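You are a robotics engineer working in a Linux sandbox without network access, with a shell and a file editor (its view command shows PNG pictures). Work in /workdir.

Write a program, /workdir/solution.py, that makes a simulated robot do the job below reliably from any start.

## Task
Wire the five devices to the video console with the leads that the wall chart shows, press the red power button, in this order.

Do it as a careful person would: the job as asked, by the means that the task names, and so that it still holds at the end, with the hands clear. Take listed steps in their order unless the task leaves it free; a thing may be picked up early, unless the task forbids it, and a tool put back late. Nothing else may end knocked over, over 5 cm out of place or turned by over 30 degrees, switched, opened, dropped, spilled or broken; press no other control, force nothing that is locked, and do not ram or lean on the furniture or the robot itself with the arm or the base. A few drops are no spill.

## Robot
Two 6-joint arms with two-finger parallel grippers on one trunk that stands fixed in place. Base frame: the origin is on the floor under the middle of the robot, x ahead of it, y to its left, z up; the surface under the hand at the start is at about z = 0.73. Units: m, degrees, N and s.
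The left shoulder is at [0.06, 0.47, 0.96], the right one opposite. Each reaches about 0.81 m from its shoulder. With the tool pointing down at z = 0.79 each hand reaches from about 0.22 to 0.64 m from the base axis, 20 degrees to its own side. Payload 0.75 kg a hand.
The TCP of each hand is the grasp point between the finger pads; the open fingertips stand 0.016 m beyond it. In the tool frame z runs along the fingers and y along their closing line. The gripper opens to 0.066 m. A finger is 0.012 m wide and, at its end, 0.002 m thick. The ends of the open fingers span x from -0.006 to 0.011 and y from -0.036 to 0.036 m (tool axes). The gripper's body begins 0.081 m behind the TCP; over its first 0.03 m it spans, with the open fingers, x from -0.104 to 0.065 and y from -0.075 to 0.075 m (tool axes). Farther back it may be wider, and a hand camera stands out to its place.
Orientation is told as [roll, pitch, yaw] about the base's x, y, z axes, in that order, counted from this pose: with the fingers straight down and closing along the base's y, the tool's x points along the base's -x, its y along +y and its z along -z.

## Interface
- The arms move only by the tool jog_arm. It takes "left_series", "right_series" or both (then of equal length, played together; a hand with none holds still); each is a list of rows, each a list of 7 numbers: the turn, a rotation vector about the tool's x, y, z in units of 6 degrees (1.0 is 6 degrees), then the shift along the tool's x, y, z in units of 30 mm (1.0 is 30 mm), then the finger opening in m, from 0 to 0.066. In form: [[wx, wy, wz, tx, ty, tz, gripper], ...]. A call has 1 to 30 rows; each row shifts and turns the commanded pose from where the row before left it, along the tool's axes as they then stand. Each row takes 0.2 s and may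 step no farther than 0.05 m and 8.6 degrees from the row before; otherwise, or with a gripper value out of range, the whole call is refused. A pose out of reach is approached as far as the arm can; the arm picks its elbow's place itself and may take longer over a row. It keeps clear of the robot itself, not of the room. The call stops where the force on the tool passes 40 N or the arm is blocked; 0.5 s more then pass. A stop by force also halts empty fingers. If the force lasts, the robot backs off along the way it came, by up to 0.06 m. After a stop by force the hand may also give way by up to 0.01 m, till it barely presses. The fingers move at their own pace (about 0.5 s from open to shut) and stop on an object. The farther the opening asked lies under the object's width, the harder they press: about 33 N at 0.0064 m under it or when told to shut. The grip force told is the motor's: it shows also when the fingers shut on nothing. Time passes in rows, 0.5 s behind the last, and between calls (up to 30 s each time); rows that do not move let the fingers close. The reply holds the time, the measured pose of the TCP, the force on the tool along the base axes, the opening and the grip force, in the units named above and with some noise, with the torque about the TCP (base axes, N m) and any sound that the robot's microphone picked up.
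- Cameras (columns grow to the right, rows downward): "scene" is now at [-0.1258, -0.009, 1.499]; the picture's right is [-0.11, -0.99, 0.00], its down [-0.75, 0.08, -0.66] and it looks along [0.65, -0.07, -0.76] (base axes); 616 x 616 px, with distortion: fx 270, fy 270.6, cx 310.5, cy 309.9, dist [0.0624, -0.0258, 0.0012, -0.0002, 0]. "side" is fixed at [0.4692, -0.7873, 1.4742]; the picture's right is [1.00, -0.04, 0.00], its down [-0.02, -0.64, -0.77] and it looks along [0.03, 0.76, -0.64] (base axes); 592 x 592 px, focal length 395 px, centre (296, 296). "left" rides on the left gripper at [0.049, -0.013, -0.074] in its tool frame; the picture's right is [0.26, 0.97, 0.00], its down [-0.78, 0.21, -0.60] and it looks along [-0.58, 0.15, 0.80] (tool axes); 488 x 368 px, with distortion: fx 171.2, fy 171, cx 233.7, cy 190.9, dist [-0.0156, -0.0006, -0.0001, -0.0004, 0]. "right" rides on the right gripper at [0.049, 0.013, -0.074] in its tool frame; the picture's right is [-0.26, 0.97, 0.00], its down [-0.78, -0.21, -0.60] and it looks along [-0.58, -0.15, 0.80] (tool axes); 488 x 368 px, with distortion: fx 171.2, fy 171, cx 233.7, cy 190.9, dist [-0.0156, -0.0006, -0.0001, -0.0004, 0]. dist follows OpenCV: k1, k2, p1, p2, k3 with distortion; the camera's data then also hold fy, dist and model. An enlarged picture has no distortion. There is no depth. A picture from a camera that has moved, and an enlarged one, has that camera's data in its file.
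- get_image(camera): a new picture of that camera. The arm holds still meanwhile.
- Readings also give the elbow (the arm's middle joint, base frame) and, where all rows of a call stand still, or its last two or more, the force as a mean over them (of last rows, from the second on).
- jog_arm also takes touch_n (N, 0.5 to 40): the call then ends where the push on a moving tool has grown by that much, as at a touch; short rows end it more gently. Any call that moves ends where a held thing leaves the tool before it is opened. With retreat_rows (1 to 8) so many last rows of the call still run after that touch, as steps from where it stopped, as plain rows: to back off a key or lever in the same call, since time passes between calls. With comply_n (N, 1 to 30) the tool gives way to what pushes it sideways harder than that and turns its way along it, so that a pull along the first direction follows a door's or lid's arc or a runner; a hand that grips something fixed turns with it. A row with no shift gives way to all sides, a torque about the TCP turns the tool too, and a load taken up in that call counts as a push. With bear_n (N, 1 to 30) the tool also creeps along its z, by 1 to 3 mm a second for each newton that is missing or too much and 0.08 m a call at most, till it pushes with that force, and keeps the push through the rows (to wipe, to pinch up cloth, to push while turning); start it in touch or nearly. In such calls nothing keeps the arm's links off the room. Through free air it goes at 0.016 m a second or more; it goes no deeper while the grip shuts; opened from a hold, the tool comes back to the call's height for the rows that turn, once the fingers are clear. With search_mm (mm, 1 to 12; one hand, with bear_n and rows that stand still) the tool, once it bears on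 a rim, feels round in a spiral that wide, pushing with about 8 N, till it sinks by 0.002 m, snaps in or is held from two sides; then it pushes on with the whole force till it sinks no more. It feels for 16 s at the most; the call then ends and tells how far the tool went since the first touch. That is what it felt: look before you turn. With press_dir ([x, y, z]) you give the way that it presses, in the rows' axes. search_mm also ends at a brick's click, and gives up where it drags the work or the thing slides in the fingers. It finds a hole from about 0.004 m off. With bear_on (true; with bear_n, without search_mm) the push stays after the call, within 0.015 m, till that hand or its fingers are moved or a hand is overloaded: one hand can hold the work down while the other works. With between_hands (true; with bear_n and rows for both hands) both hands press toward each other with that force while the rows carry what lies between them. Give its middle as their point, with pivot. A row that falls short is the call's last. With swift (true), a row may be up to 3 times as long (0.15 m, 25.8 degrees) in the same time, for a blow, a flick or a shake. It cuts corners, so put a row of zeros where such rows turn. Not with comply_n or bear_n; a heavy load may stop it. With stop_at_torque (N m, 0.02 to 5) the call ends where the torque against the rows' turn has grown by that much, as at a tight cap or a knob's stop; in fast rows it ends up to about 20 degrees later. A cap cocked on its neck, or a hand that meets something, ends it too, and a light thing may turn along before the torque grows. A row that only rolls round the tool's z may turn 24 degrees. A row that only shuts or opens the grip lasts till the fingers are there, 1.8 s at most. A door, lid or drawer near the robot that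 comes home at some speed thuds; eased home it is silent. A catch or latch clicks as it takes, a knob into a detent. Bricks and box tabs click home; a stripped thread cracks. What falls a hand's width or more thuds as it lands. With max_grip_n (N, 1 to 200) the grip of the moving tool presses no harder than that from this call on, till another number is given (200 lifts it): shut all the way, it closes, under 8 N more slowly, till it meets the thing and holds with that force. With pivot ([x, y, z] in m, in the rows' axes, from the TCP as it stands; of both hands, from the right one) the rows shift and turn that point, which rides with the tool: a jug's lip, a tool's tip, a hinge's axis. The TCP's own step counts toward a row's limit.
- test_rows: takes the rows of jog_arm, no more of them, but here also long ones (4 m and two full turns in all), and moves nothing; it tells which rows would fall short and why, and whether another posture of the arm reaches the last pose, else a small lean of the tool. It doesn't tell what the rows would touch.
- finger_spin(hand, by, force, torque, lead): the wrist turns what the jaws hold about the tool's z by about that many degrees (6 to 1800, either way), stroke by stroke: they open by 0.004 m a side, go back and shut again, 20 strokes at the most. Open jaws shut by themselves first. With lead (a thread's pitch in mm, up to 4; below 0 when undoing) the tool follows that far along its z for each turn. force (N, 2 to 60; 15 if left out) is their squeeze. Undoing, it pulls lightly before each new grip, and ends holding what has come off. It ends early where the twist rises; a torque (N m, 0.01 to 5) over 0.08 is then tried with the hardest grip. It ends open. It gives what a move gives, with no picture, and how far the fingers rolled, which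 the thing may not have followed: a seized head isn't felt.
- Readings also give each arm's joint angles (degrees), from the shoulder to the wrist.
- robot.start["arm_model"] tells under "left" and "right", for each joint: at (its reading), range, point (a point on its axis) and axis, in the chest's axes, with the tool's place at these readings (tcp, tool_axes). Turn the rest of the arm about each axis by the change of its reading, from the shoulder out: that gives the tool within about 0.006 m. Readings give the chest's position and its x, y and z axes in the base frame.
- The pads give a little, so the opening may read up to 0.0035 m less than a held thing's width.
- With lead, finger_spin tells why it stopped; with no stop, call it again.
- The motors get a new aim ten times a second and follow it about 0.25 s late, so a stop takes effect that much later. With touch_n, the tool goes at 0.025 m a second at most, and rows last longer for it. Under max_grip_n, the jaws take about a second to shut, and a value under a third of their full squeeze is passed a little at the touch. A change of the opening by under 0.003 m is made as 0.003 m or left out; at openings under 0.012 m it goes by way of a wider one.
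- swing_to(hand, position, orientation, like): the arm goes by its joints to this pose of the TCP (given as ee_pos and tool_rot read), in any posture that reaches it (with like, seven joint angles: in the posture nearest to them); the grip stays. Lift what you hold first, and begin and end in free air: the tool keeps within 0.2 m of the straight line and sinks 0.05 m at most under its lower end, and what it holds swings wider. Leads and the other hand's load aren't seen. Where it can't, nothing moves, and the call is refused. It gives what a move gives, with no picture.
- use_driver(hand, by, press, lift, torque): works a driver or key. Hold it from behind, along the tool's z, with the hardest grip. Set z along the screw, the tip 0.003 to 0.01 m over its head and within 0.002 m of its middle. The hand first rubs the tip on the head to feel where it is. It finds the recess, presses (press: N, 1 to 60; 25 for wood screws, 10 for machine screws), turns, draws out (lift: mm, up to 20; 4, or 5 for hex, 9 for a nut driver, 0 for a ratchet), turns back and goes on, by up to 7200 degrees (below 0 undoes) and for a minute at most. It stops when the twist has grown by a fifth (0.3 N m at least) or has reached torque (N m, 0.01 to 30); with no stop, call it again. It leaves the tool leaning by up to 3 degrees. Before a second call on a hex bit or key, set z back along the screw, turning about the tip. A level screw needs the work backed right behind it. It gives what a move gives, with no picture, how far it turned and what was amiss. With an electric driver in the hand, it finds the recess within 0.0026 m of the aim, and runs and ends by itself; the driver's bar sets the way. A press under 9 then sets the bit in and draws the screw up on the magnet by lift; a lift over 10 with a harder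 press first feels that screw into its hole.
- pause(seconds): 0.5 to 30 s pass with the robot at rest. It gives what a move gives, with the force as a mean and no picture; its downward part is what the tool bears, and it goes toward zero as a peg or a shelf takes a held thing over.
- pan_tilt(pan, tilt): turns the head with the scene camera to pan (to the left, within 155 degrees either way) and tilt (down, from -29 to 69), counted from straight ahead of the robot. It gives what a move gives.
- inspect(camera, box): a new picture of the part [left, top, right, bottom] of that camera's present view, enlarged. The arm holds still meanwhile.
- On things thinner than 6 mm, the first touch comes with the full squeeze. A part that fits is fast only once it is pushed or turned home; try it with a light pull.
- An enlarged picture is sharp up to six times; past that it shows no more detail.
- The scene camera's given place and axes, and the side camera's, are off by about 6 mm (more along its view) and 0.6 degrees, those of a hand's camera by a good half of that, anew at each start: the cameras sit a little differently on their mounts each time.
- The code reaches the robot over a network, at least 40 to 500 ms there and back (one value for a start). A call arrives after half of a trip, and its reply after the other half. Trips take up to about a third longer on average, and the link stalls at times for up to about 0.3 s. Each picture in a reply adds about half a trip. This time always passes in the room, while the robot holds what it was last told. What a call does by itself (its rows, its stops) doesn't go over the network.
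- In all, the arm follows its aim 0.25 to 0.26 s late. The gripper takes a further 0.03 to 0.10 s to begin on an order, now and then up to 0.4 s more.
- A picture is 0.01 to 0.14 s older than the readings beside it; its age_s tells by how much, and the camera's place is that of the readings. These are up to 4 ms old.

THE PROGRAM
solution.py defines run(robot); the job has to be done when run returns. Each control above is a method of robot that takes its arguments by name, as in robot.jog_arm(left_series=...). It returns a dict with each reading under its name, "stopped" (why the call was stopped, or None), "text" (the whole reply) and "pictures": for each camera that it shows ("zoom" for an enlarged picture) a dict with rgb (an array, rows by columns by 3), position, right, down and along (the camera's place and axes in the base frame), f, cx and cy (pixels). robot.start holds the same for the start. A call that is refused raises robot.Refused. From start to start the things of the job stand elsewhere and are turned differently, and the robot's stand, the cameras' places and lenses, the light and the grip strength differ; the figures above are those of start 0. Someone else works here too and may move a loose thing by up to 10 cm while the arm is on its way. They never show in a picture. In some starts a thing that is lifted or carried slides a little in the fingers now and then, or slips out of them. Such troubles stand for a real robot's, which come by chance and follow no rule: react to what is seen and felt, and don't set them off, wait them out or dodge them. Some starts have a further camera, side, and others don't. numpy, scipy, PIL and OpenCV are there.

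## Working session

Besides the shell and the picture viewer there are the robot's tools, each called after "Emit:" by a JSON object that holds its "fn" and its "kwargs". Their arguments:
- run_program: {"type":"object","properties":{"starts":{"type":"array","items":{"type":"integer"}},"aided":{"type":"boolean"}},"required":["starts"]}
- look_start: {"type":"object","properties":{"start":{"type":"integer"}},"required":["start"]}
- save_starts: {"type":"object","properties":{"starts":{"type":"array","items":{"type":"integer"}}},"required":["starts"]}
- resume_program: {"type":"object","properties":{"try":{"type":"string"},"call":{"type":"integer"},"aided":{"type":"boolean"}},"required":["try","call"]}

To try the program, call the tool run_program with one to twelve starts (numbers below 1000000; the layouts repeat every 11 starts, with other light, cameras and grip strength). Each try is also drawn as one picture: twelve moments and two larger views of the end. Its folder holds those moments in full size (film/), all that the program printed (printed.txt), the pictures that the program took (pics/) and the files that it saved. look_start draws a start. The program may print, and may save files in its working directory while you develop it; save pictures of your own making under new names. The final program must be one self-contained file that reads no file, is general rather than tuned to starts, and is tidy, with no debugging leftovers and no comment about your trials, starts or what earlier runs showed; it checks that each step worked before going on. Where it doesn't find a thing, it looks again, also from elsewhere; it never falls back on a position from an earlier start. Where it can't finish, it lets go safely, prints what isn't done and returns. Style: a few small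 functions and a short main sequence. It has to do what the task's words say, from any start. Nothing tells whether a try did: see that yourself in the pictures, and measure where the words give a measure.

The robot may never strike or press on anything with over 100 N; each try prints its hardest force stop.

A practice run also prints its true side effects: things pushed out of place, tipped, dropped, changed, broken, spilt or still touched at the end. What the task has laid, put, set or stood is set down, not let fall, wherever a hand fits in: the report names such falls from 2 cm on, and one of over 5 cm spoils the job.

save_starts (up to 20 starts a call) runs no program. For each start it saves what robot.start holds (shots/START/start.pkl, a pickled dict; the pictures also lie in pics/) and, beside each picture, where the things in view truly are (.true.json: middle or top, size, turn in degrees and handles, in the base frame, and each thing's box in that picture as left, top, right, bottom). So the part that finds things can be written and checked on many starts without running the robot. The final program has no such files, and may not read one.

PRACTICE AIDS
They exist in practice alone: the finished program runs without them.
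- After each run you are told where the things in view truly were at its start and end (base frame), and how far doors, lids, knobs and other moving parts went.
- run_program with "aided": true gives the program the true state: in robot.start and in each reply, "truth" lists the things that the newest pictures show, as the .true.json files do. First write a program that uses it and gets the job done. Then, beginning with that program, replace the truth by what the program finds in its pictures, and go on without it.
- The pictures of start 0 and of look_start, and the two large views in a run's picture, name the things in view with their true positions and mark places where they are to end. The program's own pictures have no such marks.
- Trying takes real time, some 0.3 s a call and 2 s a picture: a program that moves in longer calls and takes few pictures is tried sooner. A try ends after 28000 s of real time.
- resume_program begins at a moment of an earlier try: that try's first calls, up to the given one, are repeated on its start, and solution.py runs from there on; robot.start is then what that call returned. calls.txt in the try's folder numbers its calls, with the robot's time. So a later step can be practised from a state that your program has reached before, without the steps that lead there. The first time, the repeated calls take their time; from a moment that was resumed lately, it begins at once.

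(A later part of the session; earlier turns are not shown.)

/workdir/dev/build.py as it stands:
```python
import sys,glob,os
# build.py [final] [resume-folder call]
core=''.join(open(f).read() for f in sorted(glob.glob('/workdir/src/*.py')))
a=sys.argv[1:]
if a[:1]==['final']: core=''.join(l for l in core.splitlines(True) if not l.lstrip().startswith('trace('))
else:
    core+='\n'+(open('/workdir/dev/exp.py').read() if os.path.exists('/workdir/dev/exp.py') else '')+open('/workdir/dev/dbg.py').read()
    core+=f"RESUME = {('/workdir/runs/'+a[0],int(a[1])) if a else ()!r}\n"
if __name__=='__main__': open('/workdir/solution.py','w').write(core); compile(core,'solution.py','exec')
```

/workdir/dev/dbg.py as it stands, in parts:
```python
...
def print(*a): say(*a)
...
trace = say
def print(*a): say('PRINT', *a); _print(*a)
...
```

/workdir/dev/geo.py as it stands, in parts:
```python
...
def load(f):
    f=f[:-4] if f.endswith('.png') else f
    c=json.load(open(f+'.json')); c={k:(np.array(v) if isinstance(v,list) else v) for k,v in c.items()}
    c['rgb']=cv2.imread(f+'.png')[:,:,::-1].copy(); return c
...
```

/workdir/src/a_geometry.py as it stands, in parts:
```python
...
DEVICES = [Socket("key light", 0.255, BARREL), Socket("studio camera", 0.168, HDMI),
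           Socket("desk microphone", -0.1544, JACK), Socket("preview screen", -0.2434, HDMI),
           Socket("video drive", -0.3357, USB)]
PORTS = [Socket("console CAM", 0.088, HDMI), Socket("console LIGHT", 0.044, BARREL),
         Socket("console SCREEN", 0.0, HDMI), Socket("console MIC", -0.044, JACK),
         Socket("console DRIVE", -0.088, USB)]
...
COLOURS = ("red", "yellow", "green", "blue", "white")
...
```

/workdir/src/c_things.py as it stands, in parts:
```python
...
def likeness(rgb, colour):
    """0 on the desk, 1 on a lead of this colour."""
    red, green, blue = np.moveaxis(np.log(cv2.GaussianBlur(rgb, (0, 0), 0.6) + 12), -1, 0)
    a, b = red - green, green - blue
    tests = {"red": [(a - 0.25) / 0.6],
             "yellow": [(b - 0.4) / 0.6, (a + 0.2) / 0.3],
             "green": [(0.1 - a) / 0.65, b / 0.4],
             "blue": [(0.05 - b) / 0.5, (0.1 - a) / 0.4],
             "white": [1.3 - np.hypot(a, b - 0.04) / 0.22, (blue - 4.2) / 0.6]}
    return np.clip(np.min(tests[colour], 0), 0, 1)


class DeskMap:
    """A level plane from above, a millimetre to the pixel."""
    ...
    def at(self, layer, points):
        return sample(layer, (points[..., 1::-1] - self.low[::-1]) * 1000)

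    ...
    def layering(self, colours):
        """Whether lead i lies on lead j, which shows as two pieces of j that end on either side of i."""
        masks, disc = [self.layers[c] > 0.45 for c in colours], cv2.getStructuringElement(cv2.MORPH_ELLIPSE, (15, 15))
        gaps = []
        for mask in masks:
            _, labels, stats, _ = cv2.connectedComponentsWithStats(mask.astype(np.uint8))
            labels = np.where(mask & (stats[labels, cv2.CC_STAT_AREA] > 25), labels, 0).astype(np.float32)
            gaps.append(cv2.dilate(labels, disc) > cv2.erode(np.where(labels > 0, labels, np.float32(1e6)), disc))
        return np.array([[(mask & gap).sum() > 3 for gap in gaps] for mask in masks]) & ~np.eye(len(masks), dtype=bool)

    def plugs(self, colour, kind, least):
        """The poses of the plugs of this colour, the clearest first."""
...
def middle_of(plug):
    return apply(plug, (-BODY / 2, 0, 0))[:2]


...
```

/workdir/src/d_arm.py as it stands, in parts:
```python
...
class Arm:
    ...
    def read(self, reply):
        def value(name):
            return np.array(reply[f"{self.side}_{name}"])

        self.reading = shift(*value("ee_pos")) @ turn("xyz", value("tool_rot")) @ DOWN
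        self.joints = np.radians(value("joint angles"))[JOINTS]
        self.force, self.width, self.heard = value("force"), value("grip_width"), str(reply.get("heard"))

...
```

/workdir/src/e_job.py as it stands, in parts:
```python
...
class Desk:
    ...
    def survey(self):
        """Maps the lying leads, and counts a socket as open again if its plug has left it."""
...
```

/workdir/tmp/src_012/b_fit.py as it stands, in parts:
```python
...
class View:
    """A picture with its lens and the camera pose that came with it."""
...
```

View /workdir/tmp/a.png

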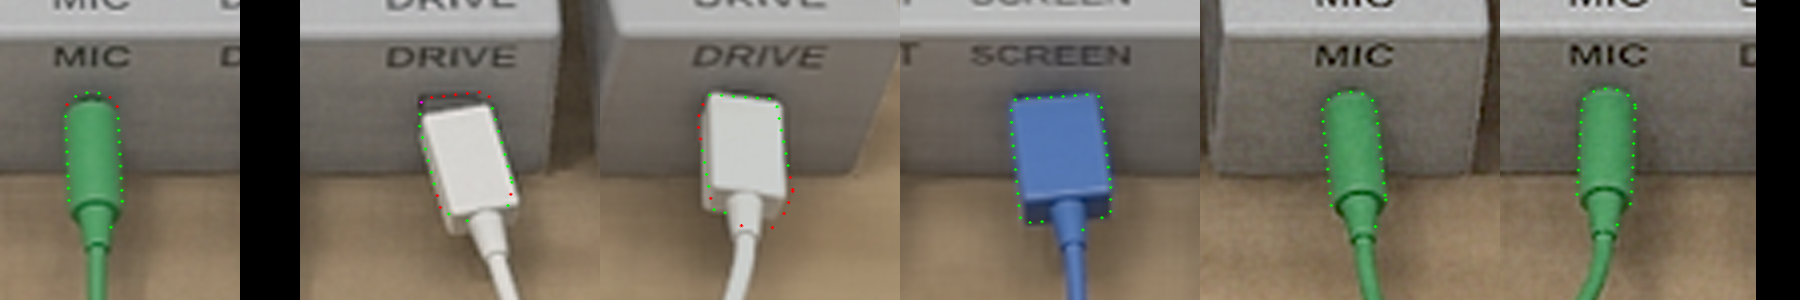

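```bash
cd /workdir && python3 - <<'E'
p='/workdir/src/c_things.py'; s=open(p).read()
s=s.replace('''(blue - 4.2) / 0.6]}''','''(np.minimum(red, blue) - 4.62) / 0.4]}''')
open(p,'w').write(s)
E
cat > src/d_plan.py <<'E'
# ---------------------------------------------------------------- the order of the work

class Planner:
    """Orders the moves so that no lead is buried under another one and then wound round it.

    Only places along the row count. Ends 2i and 2i + 1 are the right and the left plug of lead i.
    A plan has a step to plug in each end and some to lay an end aside, each with its end, place and time.
    """
    PLANS, ASIDE = 400, 8

    def __init__(self, sockets):
        self.goals, self.rng = np.array([s.y for s in sockets]), np.random.default_rng(0)
        self.plans = self.random_plans()

    def random_plans(self):
        plans = self.rng.uniform((0, -0.36, 0), (10, 0.3, 1), (self.PLANS, 10 + self.ASIDE, 3))
        plans[:, :10, 0], plans[:, :10, 1] = np.arange(10), self.goals
        return plans

    def costs(self, plans, y, home, over, tries):
        """Plays all plans through. over[i, j] tells that lead i lies on lead j."""
        gaps = y[None, ::2] - y[1::2, None]
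        apart = np.where(over | over.T, np.maximum(gaps, gaps.T).clip(-0.03) + 0.05, 0.02)
        y, home, over = (np.repeat(a[None], len(plans), 0) for a in (y, home, over))
        rows, cost = np.arange(len(plans)), np.zeros(len(plans))
        for step in plans[..., 2].argsort(1).T:
            end, aside = plans[rows, step, 0].astype(int), step >= 10
            lead, start, live = end // 2, y[rows, end], ~home[rows, end]
            stop, others = np.where(live, plans[rows, step, 1], start), np.arange(10) // 2 != lead[:, None]
            cords = y + 0.07 * home * (y[:, np.arange(10) ^ 1] - y)
            near_start, near_stop = (np.clip(1.8 - abs(cords - at[:, None]) / 0.022, 0, 1) * others for at in (start, stop))
            passed = ((y - start[:, None]) * (y - stop[:, None]) < 0) & others
            under, width = over[rows, :, lead], (stop - y[rows, end ^ 1]) * (end % 2 * 2 - 1)
            cost += live * (abs(stop - start) + aside * (1 + 0.5 * tries[end] + 3 * near_stop.sum(1))
                            + (under.repeat(2, 1) * (0.2 + 3 * near_start + 4 * passed)).sum(1)
                            + 25 * np.maximum(abs(width) - 0.25, 0) + np.clip(100 * (0.05 - width), 0, 5))
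            y[rows, end], home[rows, end] = stop, ~(live & aside)
            gaps = np.maximum(y[:, ::2] - y[rows, end | 1, None], y[rows, end & ~1, None] - y[:, 1::2])
            together = ((gaps < apart[lead]) | ~live[:, None]) & others[:, ::2]
            over[rows, lead] = together & (over[rows, lead] | live[:, None] & (~under | passed[:, ::2] | passed[:, 1::2]))
            over[rows, :, lead] = together & under
        return cost

    def moves(self, y, home, over, tries):
        """Improves the plans by annealing. Gives the best one's steps: an end, and its place or None for its socket."""
        costs = self.costs(self.plans, y, home, over, tries)
        best, least = self.plans[costs.argmin()].copy(), costs.min() - 0.3
        for heat in np.geomspace(0.8, 0.05, 500):
            changed = self.rng.random(self.plans.shape) < 0.04
            trials = np.where(changed, self.random_plans(), self.plans)
            tried = self.costs(trials, y, home, over, tries)
            taken = tried < costs + heat * self.rng.exponential(size=self.PLANS)
            self.plans[taken], costs[taken] = trials[taken], tried[taken]
            if costs.min() < least:
                best, least = self.plans[costs.argmin()].copy(), costs.min()
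        self.plans[0], home = best, home.copy()
        trace('cost', least)
        for step in best[:, 2].argsort():
            end = int(best[step, 0])
            if not home[end]:
                home[end] = step < 10
                yield end, None if step < 10 else best[step, 1]
E
cat > dev/t11.py <<'E'
import sys; sys.path.insert(0,'dev'); a=sys.argv[1:]; sys.argv=['x']
import build,time,pickle; C=[]; trace=lambda *a:C.append(a[1]); exec(build.core.split('# ======================= development only')[0])
S=pickle.load(open('tmp/scenefits.pkl','rb'))
W=dict(red=[DEVICES[1],PORTS[0]],yellow=[DEVICES[0],PORTS[1]],green=[DEVICES[2],PORTS[3]],blue=[DEVICES[3],PORTS[2]],white=[DEVICES[4],PORTS[4]])
socks=[s for c in COLOURS for s in sorted(W[c],key=lambda s:s.y)]
for s in map(int,a) if a else range(11):
    d=pickle.load(open(f'runs/007_start{s}/survey.pkl','rb')); T,g=S[s]
    m=DeskMap([View(d[k]['pictures']['zoom'],g) for k in('left','right')],T,(-.33,-.46),(0,.39),.0055); o=m.layering(COLOURS)
    y=np.array([v for c in COLOURS for v in sorted(middle_of(p)[1] for p in m.plugs(c,W[c][0].kind,.25)[:2])])
    print(s,' '.join(COLOURS[i][0]+'>'+COLOURS[j][0] for i,j in np.argwhere(o)),' '.join(f"{'rygbw'[k]}{y[2*k+1]*100:.0f},{y[2*k]*100:.0f}" for k in (0,2,1,4,3)))
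    for seed in (0,1):
        P=Planner(socks); P.rng=np.random.default_rng(seed); t=time.time(); M=list(P.moves(y,np.zeros(10,bool),o,np.zeros(10)))
        print('   ',round(C[-1],1),' '.join('RYGBW'[e//2]+'rl'[e%2]+('' if p is None else f'({p*100:.0f})') for e,p in M),round(time.time()-t,1))
E
python3 dev/t11.py
```

```text
0  r30,23 g13,6 y-1,-8 w-14,-20 b-28,-34
    10.2 Yr Wl Bl Wr Br Gr Gl Rr Rl Yl 2.9
    10.2 Yr Wl Bl Wr Br Gr Gl Rr Rl Yl 2.4
1 r>g g>r r22,16 g11,4 y-1,-8 w-16,-23 b-30,-37
    9.3 Yr Wl Gr Bl(-18) Gl Wr Br Rr Bl Rl Yl 2.5
    10.8 Yr Wl Bl Wr Br Gr Gl Rr Rl Yl 2.2
2 y>g g>r g>y w>y r17,11 g11,8 y-0,-8 w-4,-11 b-24,-30
    21.5 Gr(24) Br Rl Wr Rr Wl(-29) Yr Bl Gr Gl Yl Wl 2.2
    18.9 Bl(-18) Gr(21) Br Wr Wl(-28) Gr Yr Gl(-8) Rr Rl Yl Gl Bl Wl 2.2
3 y>g g>y r25,18 g10,3 y-1,-8 w-14,-21 b-27,-34
    19.3 Gr(28) Rr Yr Wl Bl Rl Wr(-29) Br Gr Gl Yl Wr 2.6
    19.7 Gr(21) Yr Wl Gr Gl Bl Wr(-27) Br Rr Rl Yl Wr 2.2
4 r>g g>r r26,19 g13,7 y1,-6 w-14,-21 b-30,-37
    9.9 Gl Wl Rr Bl(-16) Rl Yl Wr Br Yr Bl Gr 2.4
    9.9 Gl Rr Rl Wl Yl Bl(-16) Wr Br Yr Bl Gr 2.3
5 g>r g>y r26,20 g12,8 y1,-6 w-12,-19 b-26,-33
    11.5 Yr Wl Bl Br(-15) Wr Br Gr Gl Rr Rl Yl 2.3
    11.7 Yr Wl Bl Wr(-27) Br Wr Gr Gl Rr Rl Yl 2.3
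6 b>w w>b r25,18 g12,5 y-2,-10 w-15,-22 b-29,-35
    13.4 Yr Wl Wr(-13) Bl Wr Br Gr Gl Rr Rl Yl 3.1
    15.6 Yr Wl Wr(-15) Bl Wr Br Gr Gl Rr Yl Rl 3.1
7 y>w r27,20 g12,6 y-3,-10 w-12,-18 b-27,-34
    11.4 Yr Br(-34) Bl Wr Br Wl Gr Gl Rr Rl Yl 2.4
    11.2 Yr Wl Bl Wr(-27) Br Wr Gr Gl Rr Rl Yl 2.7
8 y>g b>w w>b r27,19 g4,-3 y2,-6 w-14,-20 b-31,-36
    15.5 Rr Bl(-36) Rl Yl Gl(3) Yr Wl Gr Gl Bl Wr Br 2.3
    16.3 Rr Wr(17) Rl Yl Bl(-19) Yr Gr Br Gl Bl Wr Wl 2.2
9 b>w r27,20 g11,5 y-2,-9 w-15,-21 b-29,-36
    10.5 Yr Bl Wr Wl Br Gr Gl Rr Rl Yl 2.2
    8.8 Yr Bl(-11) Wr Br Bl Wl Gr Gl Rr Rl Yl 2.2
10 w>y r31,24 g15,8 y0,-5 w-12,-21 b-26,-33
    12.0 Yr Wl Bl Wr(-29) Br Wr Gr Gl Rr Rl Yl 2.3
    11.9 Yr Br(-34) Wl Bl Wr Br Gr Gl Rr Rl Yl 2.3
```

```bash
cd /workdir && python3 - <<'E'
p='/workdir/src/d_plan.py'; s=open(p).read()
s=s.replace('''        gaps = y[None, ::2] - y[1::2, None]
        apart = np.where(over | over.T, np.maximum(gaps, gaps.T).clip(-0.03) + 0.05, 0.02)
''','''        apart = np.where(over | over.T, gaps_between(np.tile(y, (5, 1)), np.arange(5)).clip(-0.03) + 0.05, 0.02)
''').replace('''            gaps = np.maximum(y[:, ::2] - y[rows, end | 1, None], y[rows, end & ~1, None] - y[:, 1::2])
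            together = ((gaps < apart[lead])''','''            together = ((gaps_between(y, lead) < apart[lead])''').replace('''np.clip(100 * (0.05 - width), 0, 5))''','''np.clip(100 * (0.05 - width), 0, 8))''')
s=s.replace('''class Planner:''','''def gaps_between(y, lead):
    """For each row of ten ends, how far its given lead is from each of the five."""
    rows, low, high = np.arange(len(y)), np.minimum(y[:, ::2], y[:, 1::2]), np.maximum(y[:, ::2], y[:, 1::2])
    return np.maximum(low - high[rows, lead, None], low[rows, lead, None] - high)


class Planner:''')
open(p,'w').write(s)
E
python3 dev/t11.py 0 1 3 4 5 7; sed -i 's/np.geomspace(0.8, 0.05, 500)/np.geomspace(0.8, 0.05, 5000)/' src/d_plan.py;  python3 dev/t11.py 0 4
```

```text
0  r30,23 g13,6 y-1,-8 w-14,-20 b-28,-34
    13.2 Yl(3) Yr Wl Bl Wr Br Gr Gl Rr Rl Yl 3.5
    13.6 Yr Wl Gr Gl Rr Rl Yl Bl Wr Br 2.5
1 r>g g>r r22,16 g11,4 y-1,-8 w-16,-23 b-30,-37
    14.7 Wl Gr Yl(6) Yr Gl Rr Bl Wr Br Rl Yl 3.3
    11.4 Yr(-2) Wl Gr Bl(-17) Gl Rr Rl Wr Yl Yr Br Bl 2.3
3 y>g g>y r25,18 g10,3 y-1,-8 w-14,-21 b-27,-34
    24.7 Br(-34) Yl(-9) Yl Yr Wl Gr Gl Bl Rr Rl Wr Br 2.4
    23.4 Yl(-7) Yl Yr Wl Gr Gl Bl Wr(-27) Rr Br Rl Wr 2.8
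4 r>g g>r r26,19 g13,7 y1,-6 w-14,-21 b-30,-37
    10.4 Yr(-2) Wl Gr Gl Rr Rl Yl Yr Bl Wr Br 2.2
    9.9 Yr(-2) Wl Gr Bl(-17) Gl Rr Rl Wr Yl Yr Br Bl 2.3
5 g>r g>y r26,20 g12,8 y1,-6 w-12,-19 b-26,-33
    14.6 Wl Gr Yl(7) Yr Gl Rr Rl Bl Yl Br Wr 2.3
    13.0 Yr(-3) Wl Gr Gl Rr Rl Yl Yr Bl Wr(-27) Br Wr 2.2
7 y>w r27,20 g12,6 y-3,-10 w-12,-18 b-27,-34
    16.4 Gr(10) Yl(5) Yr Wl Br(-34) Gr Gl Rr Rl Yl Bl Wr Br 2.2
    16.0 Yl(16) Gr(-1) Yr Wl Gr Gl Bl Rr Wr(-29) Br Yl Wr Rl 2.2
0  r30,23 g13,6 y-1,-8 w-14,-20 b-28,-34
    11.2 Yl(19) Yr(17) Wl Bl Wr Br Gr Gl Yr Rr Yl Rl 21.7
    9.2 Yl(3) Yr(-2) Wl Gr Bl(-16) Gl Rr Rl Wr Br Yl Yr Bl 22.2
4 r>g g>r r26,19 g13,7 y1,-6 w-14,-21 b-30,-37
    9.4 Yr(-2) Wl Gr Bl(-17) Gl Wr Br Rr Rl Yl Yr Bl 27.5
    9.1 Wl Yr(-2) Gr Bl(-17) Gl Rr Rl Yl Yr Wr Br Bl 22.3
```

```bash
cd /workdir && python3 - <<'E'
p='/workdir/src/c_things.py'; s=open(p).read()
s=s.replace('''        """Whether lead i lies on lead j, which shows as two pieces of j that end on either side of i."""''','''        """Whether lead i lies on lead j at their foremost crossing, where two pieces of j end on either side of i."""''')
s=s.replace('''        return np.array([[(mask & gap).sum() > 3 for gap in gaps] for mask in masks]) & ~np.eye(len(masks), dtype=bool)''','''        foremost = np.array([[np.r_[0, np.nonzero(mask & gap)[0][:-3]].max() for gap in gaps] for mask in masks])
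        return foremost > foremost.T''')
open(p,'w').write(s)
p='/workdir/src/d_plan.py'; s=open(p).read()
s=s.replace('''np.clip(1.8 - abs(cords - at[:, None]) / 0.022, 0, 1)''','''np.clip(2 - abs(cords - at[:, None]) / 0.018, 0, 1)''')
s=s.replace('''passed = ((y - start[:, None]) * (y - stop[:, None]) < 0) & others''','''passed = (abs(y - (start + stop)[:, None] / 2) < abs(stop - start)[:, None] / 2) & others | (near_stop > 0.9)''')
s=s.replace('''            cost += live * (abs(stop - start) + aside * (1 + 0.5 * tries[end] + 3 * near_stop.sum(1))
                            + (under.repeat(2, 1) * (0.2 + 3 * near_start + 4 * passed)).sum(1)''','''            cost += live * (abs(stop - start) + aside * (1 + 0.5 * tries[end] + 2 * near_stop.sum(1))
                            + ((home + 2 * under.repeat(2, 1)) * near_start + under.repeat(2, 1) * (0.2 + 4 * passed)).sum(1)''').replace('100 * (0.05 - width)','100 * (0.045 - width)')
a=s.index('        for heat in'); b=s.index('            tried =')
s=s[:a]+'''        for k, heat in enumerate(np.geomspace(H0, H1, ITS)):
            fresh, luck = self.random_plans(), self.rng.random(self.plans.shape)
            trials = np.where((luck < P1) | (luck[..., :1] > 1 - P2), fresh, self.plans)
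            trials[:, 10:, 1] += self.rng.normal(0, 0.012, (self.PLANS, self.ASIDE)) * (luck[:, 10:, 1] > 1 - P3)
            if k % RS == RS - 1:
                order = costs.argsort()
                worst, tops = order[-self.PLANS // 5:], order[:self.PLANS // 5]
                trials[worst], costs[worst] = self.plans[tops], np.inf
'''+s[b:]
open(p,'w').write(s)
E
cat > dev/t12.py <<'E'
import sys; sys.path.insert(0,'dev'); a=sys.argv[1:]; sys.argv=['x']
import build,time,pickle,os; C=[]; trace=lambda *a:C.append(a[1]); exec(build.core.split('# ======================= development only')[0])
W=dict(red=[DEVICES[1],PORTS[0]],yellow=[DEVICES[0],PORTS[1]],green=[DEVICES[2],PORTS[3]],blue=[DEVICES[3],PORTS[2]],white=[DEVICES[4],PORTS[4]])
socks=[s for c in COLOURS for s in sorted(W[c],key=lambda s:s.y)]
if not os.path.exists('tmp/states.pkl'):
    S=pickle.load(open('tmp/scenefits.pkl','rb')); out=[]
    for s in range(11):
        d=pickle.load(open(f'runs/007_start{s}/survey.pkl','rb')); T,g=S[s]
        m=DeskMap([View(d[k]['pictures']['zoom'],g) for k in('left','right')],T,(-.33,-.46),(0,.39),.0055)
        out.append((np.array([v for c in COLOURS for v in sorted(middle_of(p)[1] for p in m.plugs(c,W[c][0].kind,.25)[:2])]),m.layering(COLOURS)))
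    pickle.dump(out,open('tmp/states.pkl','wb'))
ST=pickle.load(open('tmp/states.pkl','rb'))
def go(s,seed):
    P=Planner(socks); P.rng=np.random.default_rng(seed); P.plans=P.random_plans(); M=list(P.moves(ST[s][0],np.zeros(10,bool),ST[s][1],np.zeros(10)))
    return C[-1],' '.join('RYGBW'[e//2]+'rl'[e%2]+('' if p is None else f'({p*100:.0f})') for e,p in M)
if __name__=='__main__':
  for v in a:
    H0,H1,ITS,P1,P2,P3,RS,N=eval(v); Planner.PLANS=N; t=time.time()
    print(v,[[round(float(go(s,seed)[0]),1) for seed in(0,1)] for s in(0,2,3,7)],round((time.time()-t)/8,1),flush=True)
E
python3 dev/t12.py .8,.05,1000,.03,.03,.15,50,400 .5,.1,1000,.03,.03,.15,10000,400 1.2,.1,1000,.02,.04,.15,50,400 .5,.1,1000,.03,.03,.15,20,400 > tmp/o1.txt & python3 dev/t12.py .8,.2,1000,.03,.05,.15,50,400 .8,.05,400,.03,.03,.15,25,1500 .6,.1,2000,.03,.03,.15,100,150 .3,.05,1000,.05,.05,.15,100,400 >tmp/o2.txt; wait; cat tmp/o1.txt tmp/o2.txt
```

```text
.8,.05,1000,.03,.03,.15,50,400 [[9.9, 9.9], [9.6, 8.9], [11.7, 11.6], [9.9, 12.9]] 7.2
.5,.1,1000,.03,.03,.15,10000,400 [[14.2, 13.2], [13.9, 13.1], [14.8, 14.5], [10.4, 13.4]] 6.7
1.2,.1,1000,.02,.04,.15,50,400 [[13.0, 10.9], [9.5, 9.0], [10.9, 13.1], [10.1, 10.1]] 7.9
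.5,.1,1000,.03,.03,.15,20,400 [[11.5, 9.4], [8.9, 13.1], [12.8, 12.2], [13.1, 10.1]] 5.4
.8,.2,1000,.03,.05,.15,50,400 [[9.9, 10.5], [9.5, 9.4], [13.1, 12.7], [10.1, 10.1]] 6.5
.8,.05,400,.03,.03,.15,25,1500 [[12.0, 11.6], [9.2, 9.6], [11.3, 12.4], [12.5, 10.1]] 7.2
.6,.1,2000,.03,.03,.15,100,150 [[13.1, 10.3], [9.0, 9.5], [11.7, 12.5], [9.8, 9.8]] 8.1
.3,.05,1000,.05,.05,.15,100,400 [[11.6, 11.2], [10.3, 9.9], [12.6, 12.8], [12.9, 10.1]] 5.3
```

```bash
cd /workdir; ls; ls src dev tmp | head -100; wc -l src/*.py
```

```text
dev
pics
runs
shots
solution.py
src
start0
tmp
dev:
base0.py
base1.py
build.py
dbg.py
exp.py
geo.py
k1.py
k2.py
k3.py
kin.py
looks.py
m1.py
m10.py
m11.py
m12.py
m13.py
m2.py
m3.py
m4.py
m5.py
m6.py
m7.py
m8.py
m9.py
maps.py
mont.py
mp.py
pic.py
plot.py
replay.py
show.py
sm.py
surveys.py
t1.py
t10.py
t11.py
t12.py
t2.py
t3.py
t4.py
t5.py
t6.py
t7.py
t8.py
t9.py
v1.py
v2.py
v3.py
vis1.py
vis2.py
vis3.py

src:
a_geometry.py
b_fit.py
c_things.py
d_arm.py
d_plan.py
e_job.py

tmp:
Z.pkl
a.png
b.png
ba.pkl
err0.pkl
err3.pkl
err6.pkl
map.jpg
o1.txt
o2.txt
plug_green.pkl
plug_red.pkl
plug_white.pkl
plug_yellow.pkl
plugviews.pkl
replay.txt
rowfits.pkl
scenefits.pkl
src_012
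states.pkl
   93 src/a_geometry.py
  175 src/b_fit.py
  176 src/c_things.py
  201 src/d_arm.py
   71 src/d_plan.py
  364 src/e_job.py
 1080 total
```

```bash
cd /workdir; cat src/a_geometry.py src/d_arm.py
```

```text
"""Wire five devices to the video console as the wall chart shows, then press the power button.

Places are given in the row frame. Its origin is on the desk under the middle of the console's
front, x runs into the sockets, y to the left and z up. A plug's frame sits on the front of its
body, with x along its nose.
"""
from collections import Counter, namedtuple

import cv2
import numpy as np
from scipy.linalg import block_diag
from scipy.spatial.transform import Rotation

Kind = namedtuple("Kind", "flat width height rounding nose hole")
BARREL = Kind(False, 0.012, 0.012, 0.0010, 0.010, (0.0065, 0.0065))
JACK = Kind(False, 0.012, 0.012, 0.0006, 0.014, (0.0045, 0.0045))
HDMI = Kind(True, 0.020, 0.011, 0.0015, 0.009, (0.01525, 0.0057))
USB = Kind(True, 0.016, 0.010, 0.0017, 0.009, (0.0133, 0.0057))
BODY, SLEEVE = 0.028, 0.010

Socket = namedtuple("Socket", "name y kind")
DEVICES = [Socket("key light", 0.255, BARREL), Socket("studio camera", 0.168, HDMI),
           Socket("desk microphone", -0.1544, JACK), Socket("preview screen", -0.2434, HDMI),
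           Socket("video drive", -0.3357, USB)]
PORTS = [Socket("console CAM", 0.088, HDMI), Socket("console LIGHT", 0.044, BARREL),
         Socket("console SCREEN", 0.0, HDMI), Socket("console MIC", -0.044, JACK),
         Socket("console DRIVE", -0.088, USB)]
CASES = [(0.2855, 0.2235), (0.209, 0.127), (0.1125, -0.1125), (-0.125, -0.185), (-0.1975, -0.2895),
         (-0.3055, -0.3675)]
SOCKET_Z, CASE_TOP, CASE_DEPTH, BUTTON_TOP = 0.028, 0.0522, 0.109, 0.061
COLOURS = ("red", "yellow", "green", "blue", "white")


class Trouble(Exception):
    """A step did not work."""


# ---------------------------------------------------------------- geometry

def pose(rotation, position):
    T = np.eye(4)
    T[:3, :3], T[:3, 3] = rotation, position
    return T


def shift(x=0.0, y=0.0, z=0.0):
    return pose(np.eye(3), (x, y, z))


def turn(axes, degrees):
    return pose(Rotation.from_euler(axes, degrees, degrees=True).as_matrix(), 0)


def twist(six):
    """The pose of a shift and a rotation vector."""
    return pose(cv2.Rodrigues(np.array(six[3:], float))[0], six[:3])


def untwist(T):
    return np.r_[T[:3, 3], Rotation.from_matrix(T[:3, :3]).as_rotvec()]


def inv(T):
    return pose(T[:3, :3].T, -T[:3, :3].T @ T[:3, 3])


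def apply(T, points):
    return np.asarray(points) @ T[:3, :3].T + T[:3, 3]


def adjoint(T):
    """Turns a small twist in the frame T into the same motion in the frame that T is given in."""
    R = T[:3, :3]
    return np.block([[R, np.cross(T[:3, 3], R.T).T], [np.zeros((3, 3)), R]])


def spread(metres, degrees):
    """The covariance of a twist."""
    return np.diag(np.r_[np.ones(3) * metres, np.ones(3) * np.radians(degrees)] ** 2)


def unit(v):
    return v / np.maximum(np.linalg.norm(v, axis=-1, keepdims=True), 1e-12)


def heading(T):
    return np.degrees(np.arctan2(T[1, 0], T[0, 0]))


def grid(*axes):
    return np.stack(np.meshgrid(*axes, indexing="ij"), -1).reshape(-1, len(axes))


# ---------------------------------------------------------------- an arm

OPEN, TILT = 0.066, 30
DOWN = np.diag([-1.0, 1.0, -1.0, 1.0])
JOINTS = [0, 1, 3, 4, 5, 6]
STIFFNESS = np.array([100, 265, 227, 78, 110, 20])
FRICTION = np.radians([0.35, 0.68, 0.36, 0.12, 0.12, 0.1])
SAG = np.radians([0, -0.4, 0.25, -0.85, 0.1, 0.45])
MOST_LAG = np.array([0.01, 0.01, 0.01, 0.07, 0.07, 0.07])


def leaning(tilt):
    """The tool with its fingers down, leaning forward by this angle."""
    return turn("y", -tilt) @ DOWN


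class Chain:
    """The kinematics of an arm's six joints."""

    def __init__(self, model, chest):
        self.at, self.limits = np.radians(model["at"])[JOINTS], np.radians(model["range"])[JOINTS]
        self.points, self.axes = np.array(model["point"])[JOINTS] + chest, unit(np.array(model["axis"])[JOINTS])
        self.tool = pose(Rotation.from_matrix(np.array(model["tool_axes"]).T).as_matrix(), np.add(model["tcp"], chest))

    def forward(self, joints):
        """The tool's pose, and its twist for a turn of each joint."""
        T, screws = np.eye(4), []
        for axis, point, angle in zip(self.axes, self.points, joints - self.at):
            screws.append(adjoint(T) @ np.r_[np.cross(point, axis), axis])
            T = T @ shift(*point) @ twist(np.r_[0, 0, 0, axis * angle]) @ shift(*-point)
        T = T @ self.tool
        return T, adjoint(inv(T)) @ np.array(screws).T

    def inverse(self, target, joints, rounds=30):
        for _ in range(rounds):
            T, slopes = self.forward(joints)
            miss = untwist(inv(T) @ target)
            if abs(miss).max() < 1e-5:
                break
            step = np.linalg.solve(slopes.T @ slopes + 1e-5 * np.eye(6), slopes.T @ miss)
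            joints = joints + step * min(1, 0.4 / abs(step).max())
        return joints


class Arm:
    """Moves a tool in the row frame. What its camera sees of the row tells how far off its readings are."""

    def __init__(self, robot, side):
        self.robot, self.side, self.sign = robot, side, 1 if side == "left" else -1
        self.chain = Chain(robot.start["arm_model"][side], robot.start["chest position"])
        self.read(robot.start)
        self.aim, self.opening, self.seen_from = self.reading, OPEN, self.reading
        self.camera = View(robot.start["pictures"][side])
        self.told_mount = self.mount = inv(self.camera.pose) @ self.reading
        self.row, self.gains = np.eye(4), 1.0
        self.errors, self.lag, self.target = np.zeros(18), np.zeros(6), self.reading
        self.home = shift(0.33, 0.41 * self.sign, 1.03) @ leaning(TILT)
        self.rest = self.chain.inverse(self.home, self.joints)
        self.doubt = block_diag(np.eye(6) * np.radians(2) ** 2, spread(0.003, 0.7), spread(0.01, (0.2, 0.2, 0.6)))

    def read(self, reply):
        def value(name):
            return np.array(reply[f"{self.side}_{name}"])

        self.reading = shift(*value("ee_pos")) @ turn("xyz", value("tool_rot")) @ DOWN
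        self.joints = np.radians(value("joint angles"))[JOINTS]
        self.force, self.width, self.heard = value("force"), value("grip_width"), str(reply.get("heard"))

    def true_pose(self, reading, joints):
        """The errors are offsets of the joints, of the tool and of the row."""
        bend = inv(self.chain.forward(joints)[0]) @ self.chain.forward(joints + self.errors[:6])[0]
        return twist(self.errors[12:]) @ inv(self.row) @ reading @ bend @ twist(self.errors[6:12])

    @property
    def tool(self):
        return self.true_pose(self.reading, self.joints)

    def reaches(self, target, slack=0):
        """Whether the arm gets there from its rest with the elbow bent and the wrist clear of its flip."""
        way, joints = untwist(inv(self.home) @ self.row @ target), self.rest
        for part in (0.3, 0.6, 0.8, 0.9, 1):
            joints = self.chain.inverse(self.home @ twist(way * part), joints, 6)
        miss = untwist(inv(self.chain.forward(joints)[0]) @ self.row @ target)
        _, _, elbow, roll, bend, spin = np.degrees(joints - self.errors[:6])
        down, aside = bend * np.cos(np.radians(roll)), bend * np.sin(np.radians(roll))
        return abs(miss).max() < 0.001 and elbow > 26 - 3 * slack and bend > 0 and abs(spin) < 160 and (
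            down > 5 - slack or aside < slack - 7 and roll > -125 - 3 * slack)

    def aim_for(self, target, before, push):
        """The command that brings the soft joints from one pose to the next, and makes them push there."""
        reading, joints = self.reading, self.joints
        for _ in range(3):
            reading = reading @ inv(self.true_pose(reading, joints)) @ target @ twist(self.lag)
            joints = self.chain.inverse(reading, joints)
        T, slopes = self.chain.forward(joints)
        way = np.linalg.lstsq(slopes, -untwist(inv(target) @ before), rcond=None)[0]
        lead = SAG + FRICTION * np.clip(way / 0.001, -1, 1)
        lead += slopes[:3].T @ target[:3, :3].T @ push / STIFFNESS
        return reading @ inv(T) @ self.chain.forward(joints + lead)[0]

    def jog(self, aims, pace=0.03, still=2, **options):
        """Takes the commanded pose through these aims. Tells why it was stopped, if it was."""
        rows = []
        for aim in aims:
            way = untwist(inv(self.aim) @ aim)
            n = int(max(np.linalg.norm(way[:3]) / pace, np.degrees(np.linalg.norm(way[3:])) / 6)) + 1
            stops = [twist(way * k / n) for k in range(n + 1)]
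            rows += [untwist(inv(a) @ b) for a, b in zip(stops, stops[1:])]
            self.aim = aim
        rows = [[*np.degrees(r[3:]) / 6, *r[:3] / 0.03, self.opening] for r in rows + [np.zeros(6)] * still]
        for k in range(0, len(rows), 30):
            reply = self.robot.jog_arm(**{f"{self.side}_series": np.array(rows[k:k + 30]).tolist()}, **options)
            self.read(reply)
            if reply["stopped"]:
                self.aim = self.reading
                return reply["stopped"]
        return None

    def move(self, *targets, pace=0.03, push=(0, 0, 0)):
        """Goes through these poses, and pushes there with this force."""
        befores = [pose(self.target[:3, :3], self.tool[:3, 3]), *targets]
        stopped = self.jog([self.aim_for(*pair, push) for pair in zip(targets, befores)], pace)
        self.target = targets[-1]
        if stopped:
            raise Trouble(f"the {self.side} arm was {stopped}")

    def glide(self, *targets):
        """Goes through free air step by step, and makes up for the miss of each step in the next."""
        for target in targets:
            self.move(target, pace=0.004)
            miss = untwist(inv(self.tool) @ target)
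            miss[3:] *= np.linalg.norm(miss[3:]) > np.radians(0.8)
            self.lag = np.clip(self.lag + 0.7 * miss, -MOST_LAG, MOST_LAG)

    def grip(self, opening):
        self.opening = opening
        self.jog([], still=4)

    def park(self):
        """Goes out of the head camera's view, and back into the usual posture if it has left it."""
        self.lag, self.target = np.zeros(6), leaning(TILT)
        self.jog([self.home], 0.04)
        if abs(self.joints - self.rest).max() > np.radians(6):
            like = np.insert(np.degrees(self.rest), 2, 0).tolist()
            self.read(self.robot.swing_to(hand=self.side, position=self.home[:3, 3].tolist(),
                                          orientation=[0, -TILT, 0], like=like))
            self.aim = self.home

    def picture(self, around=None):
        """A picture from the hand, whole or enlarged round these points of the tool frame."""
        if around is None:
            picture = self.robot.get_image(camera=self.side)["pictures"][self.side]
        else:
            uv, size = self.camera.pixels(self.mount, around), self.camera.size
            half = size * np.clip((np.ptp(uv, axis=0) / size).max() / 2, 0.11, 0.45)
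            middle = np.clip((uv.min(0) + uv.max(0)) / 2, half, size - half)
            box = np.r_[middle - half, middle + half].astype(int).tolist()
            picture = self.robot.inspect(camera=self.side, box=box)["pictures"]["zoom"]
        view = View(picture, self.gains)
        self.reading = view.pose @ self.told_mount
        return view

    def hide_fingers(self, view, margin=0.0007):
        for part in FINGER:
            for side in ((1, -1, 1), (1, 1, 1)):
                view.hide(self.mount, (part + (0, self.width / 2, 0)) * side, margin)

    def locate(self, view, sockets, search=False):
        """Corrects the arm's errors by the row in this view, as a Kalman filter."""
        way = np.linalg.norm(self.reading[:3, 3] - self.seen_from[:3, 3])
        self.doubt[6:12, 6:12] += spread(min(0.0001 + 0.01 * way, 0.0015), min(0.03 + 3 * way, 0.4))
        self.seen_from, tool = self.reading, self.tool
        slopes = -np.c_[adjoint(tool) @ self.chain.forward(self.joints + self.errors[:6])[1], adjoint(tool), np.eye(6)]
        prior, covariance = self.mount @ inv(tool), slopes @ self.doubt @ slopes.T
        fit = fit_row(view, prior, covariance, sockets, search_row(view, prior, covariance) if search else None)
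        if fit.share < 0.55:
            return False
        gain = self.doubt @ slopes.T @ np.linalg.inv(covariance)
        for _ in range(3):
            self.errors = self.errors + gain @ untwist(self.tool @ inv(self.mount) @ fit.pose)
        self.doubt -= gain @ (covariance - fit.covariance) @ gain.T
        return True

    def calibrate(self, row):
        """Finds how the camera sits on the hand, then looks at the row from three places."""
        self.row, looks, fingers = row, [], []
        for x, y, z, tilt in ((-0.19, 0.16, 0.24, 0), (-0.14, 0.1, 0.16, 15), (-0.11, 0.2, 0.12, TILT)):
            self.move(shift(x, y * self.sign, z) @ leaning(tilt))
            view = self.picture()
            fingers.append(fit_fingers(view, self.told_mount, self.width))
            looks.append((view, self.reading, self.joints))
        best = max(fingers, key=lambda fit: fit.share)
        self.mount, found = best.pose, 0
        for view, self.reading, self.joints in looks:
            self.hide_fingers(view)
            if self.locate(view, DEVICES + PORTS, search=True):
                found, self.gains = found + 1, white_balance(view, self.mount @ inv(self.tool)) if not found else self.gains
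        if best.share < 0.75 or found < 2:
            raise Trouble(f"the {self.side} hand's camera did not find its fingers and the console")
```

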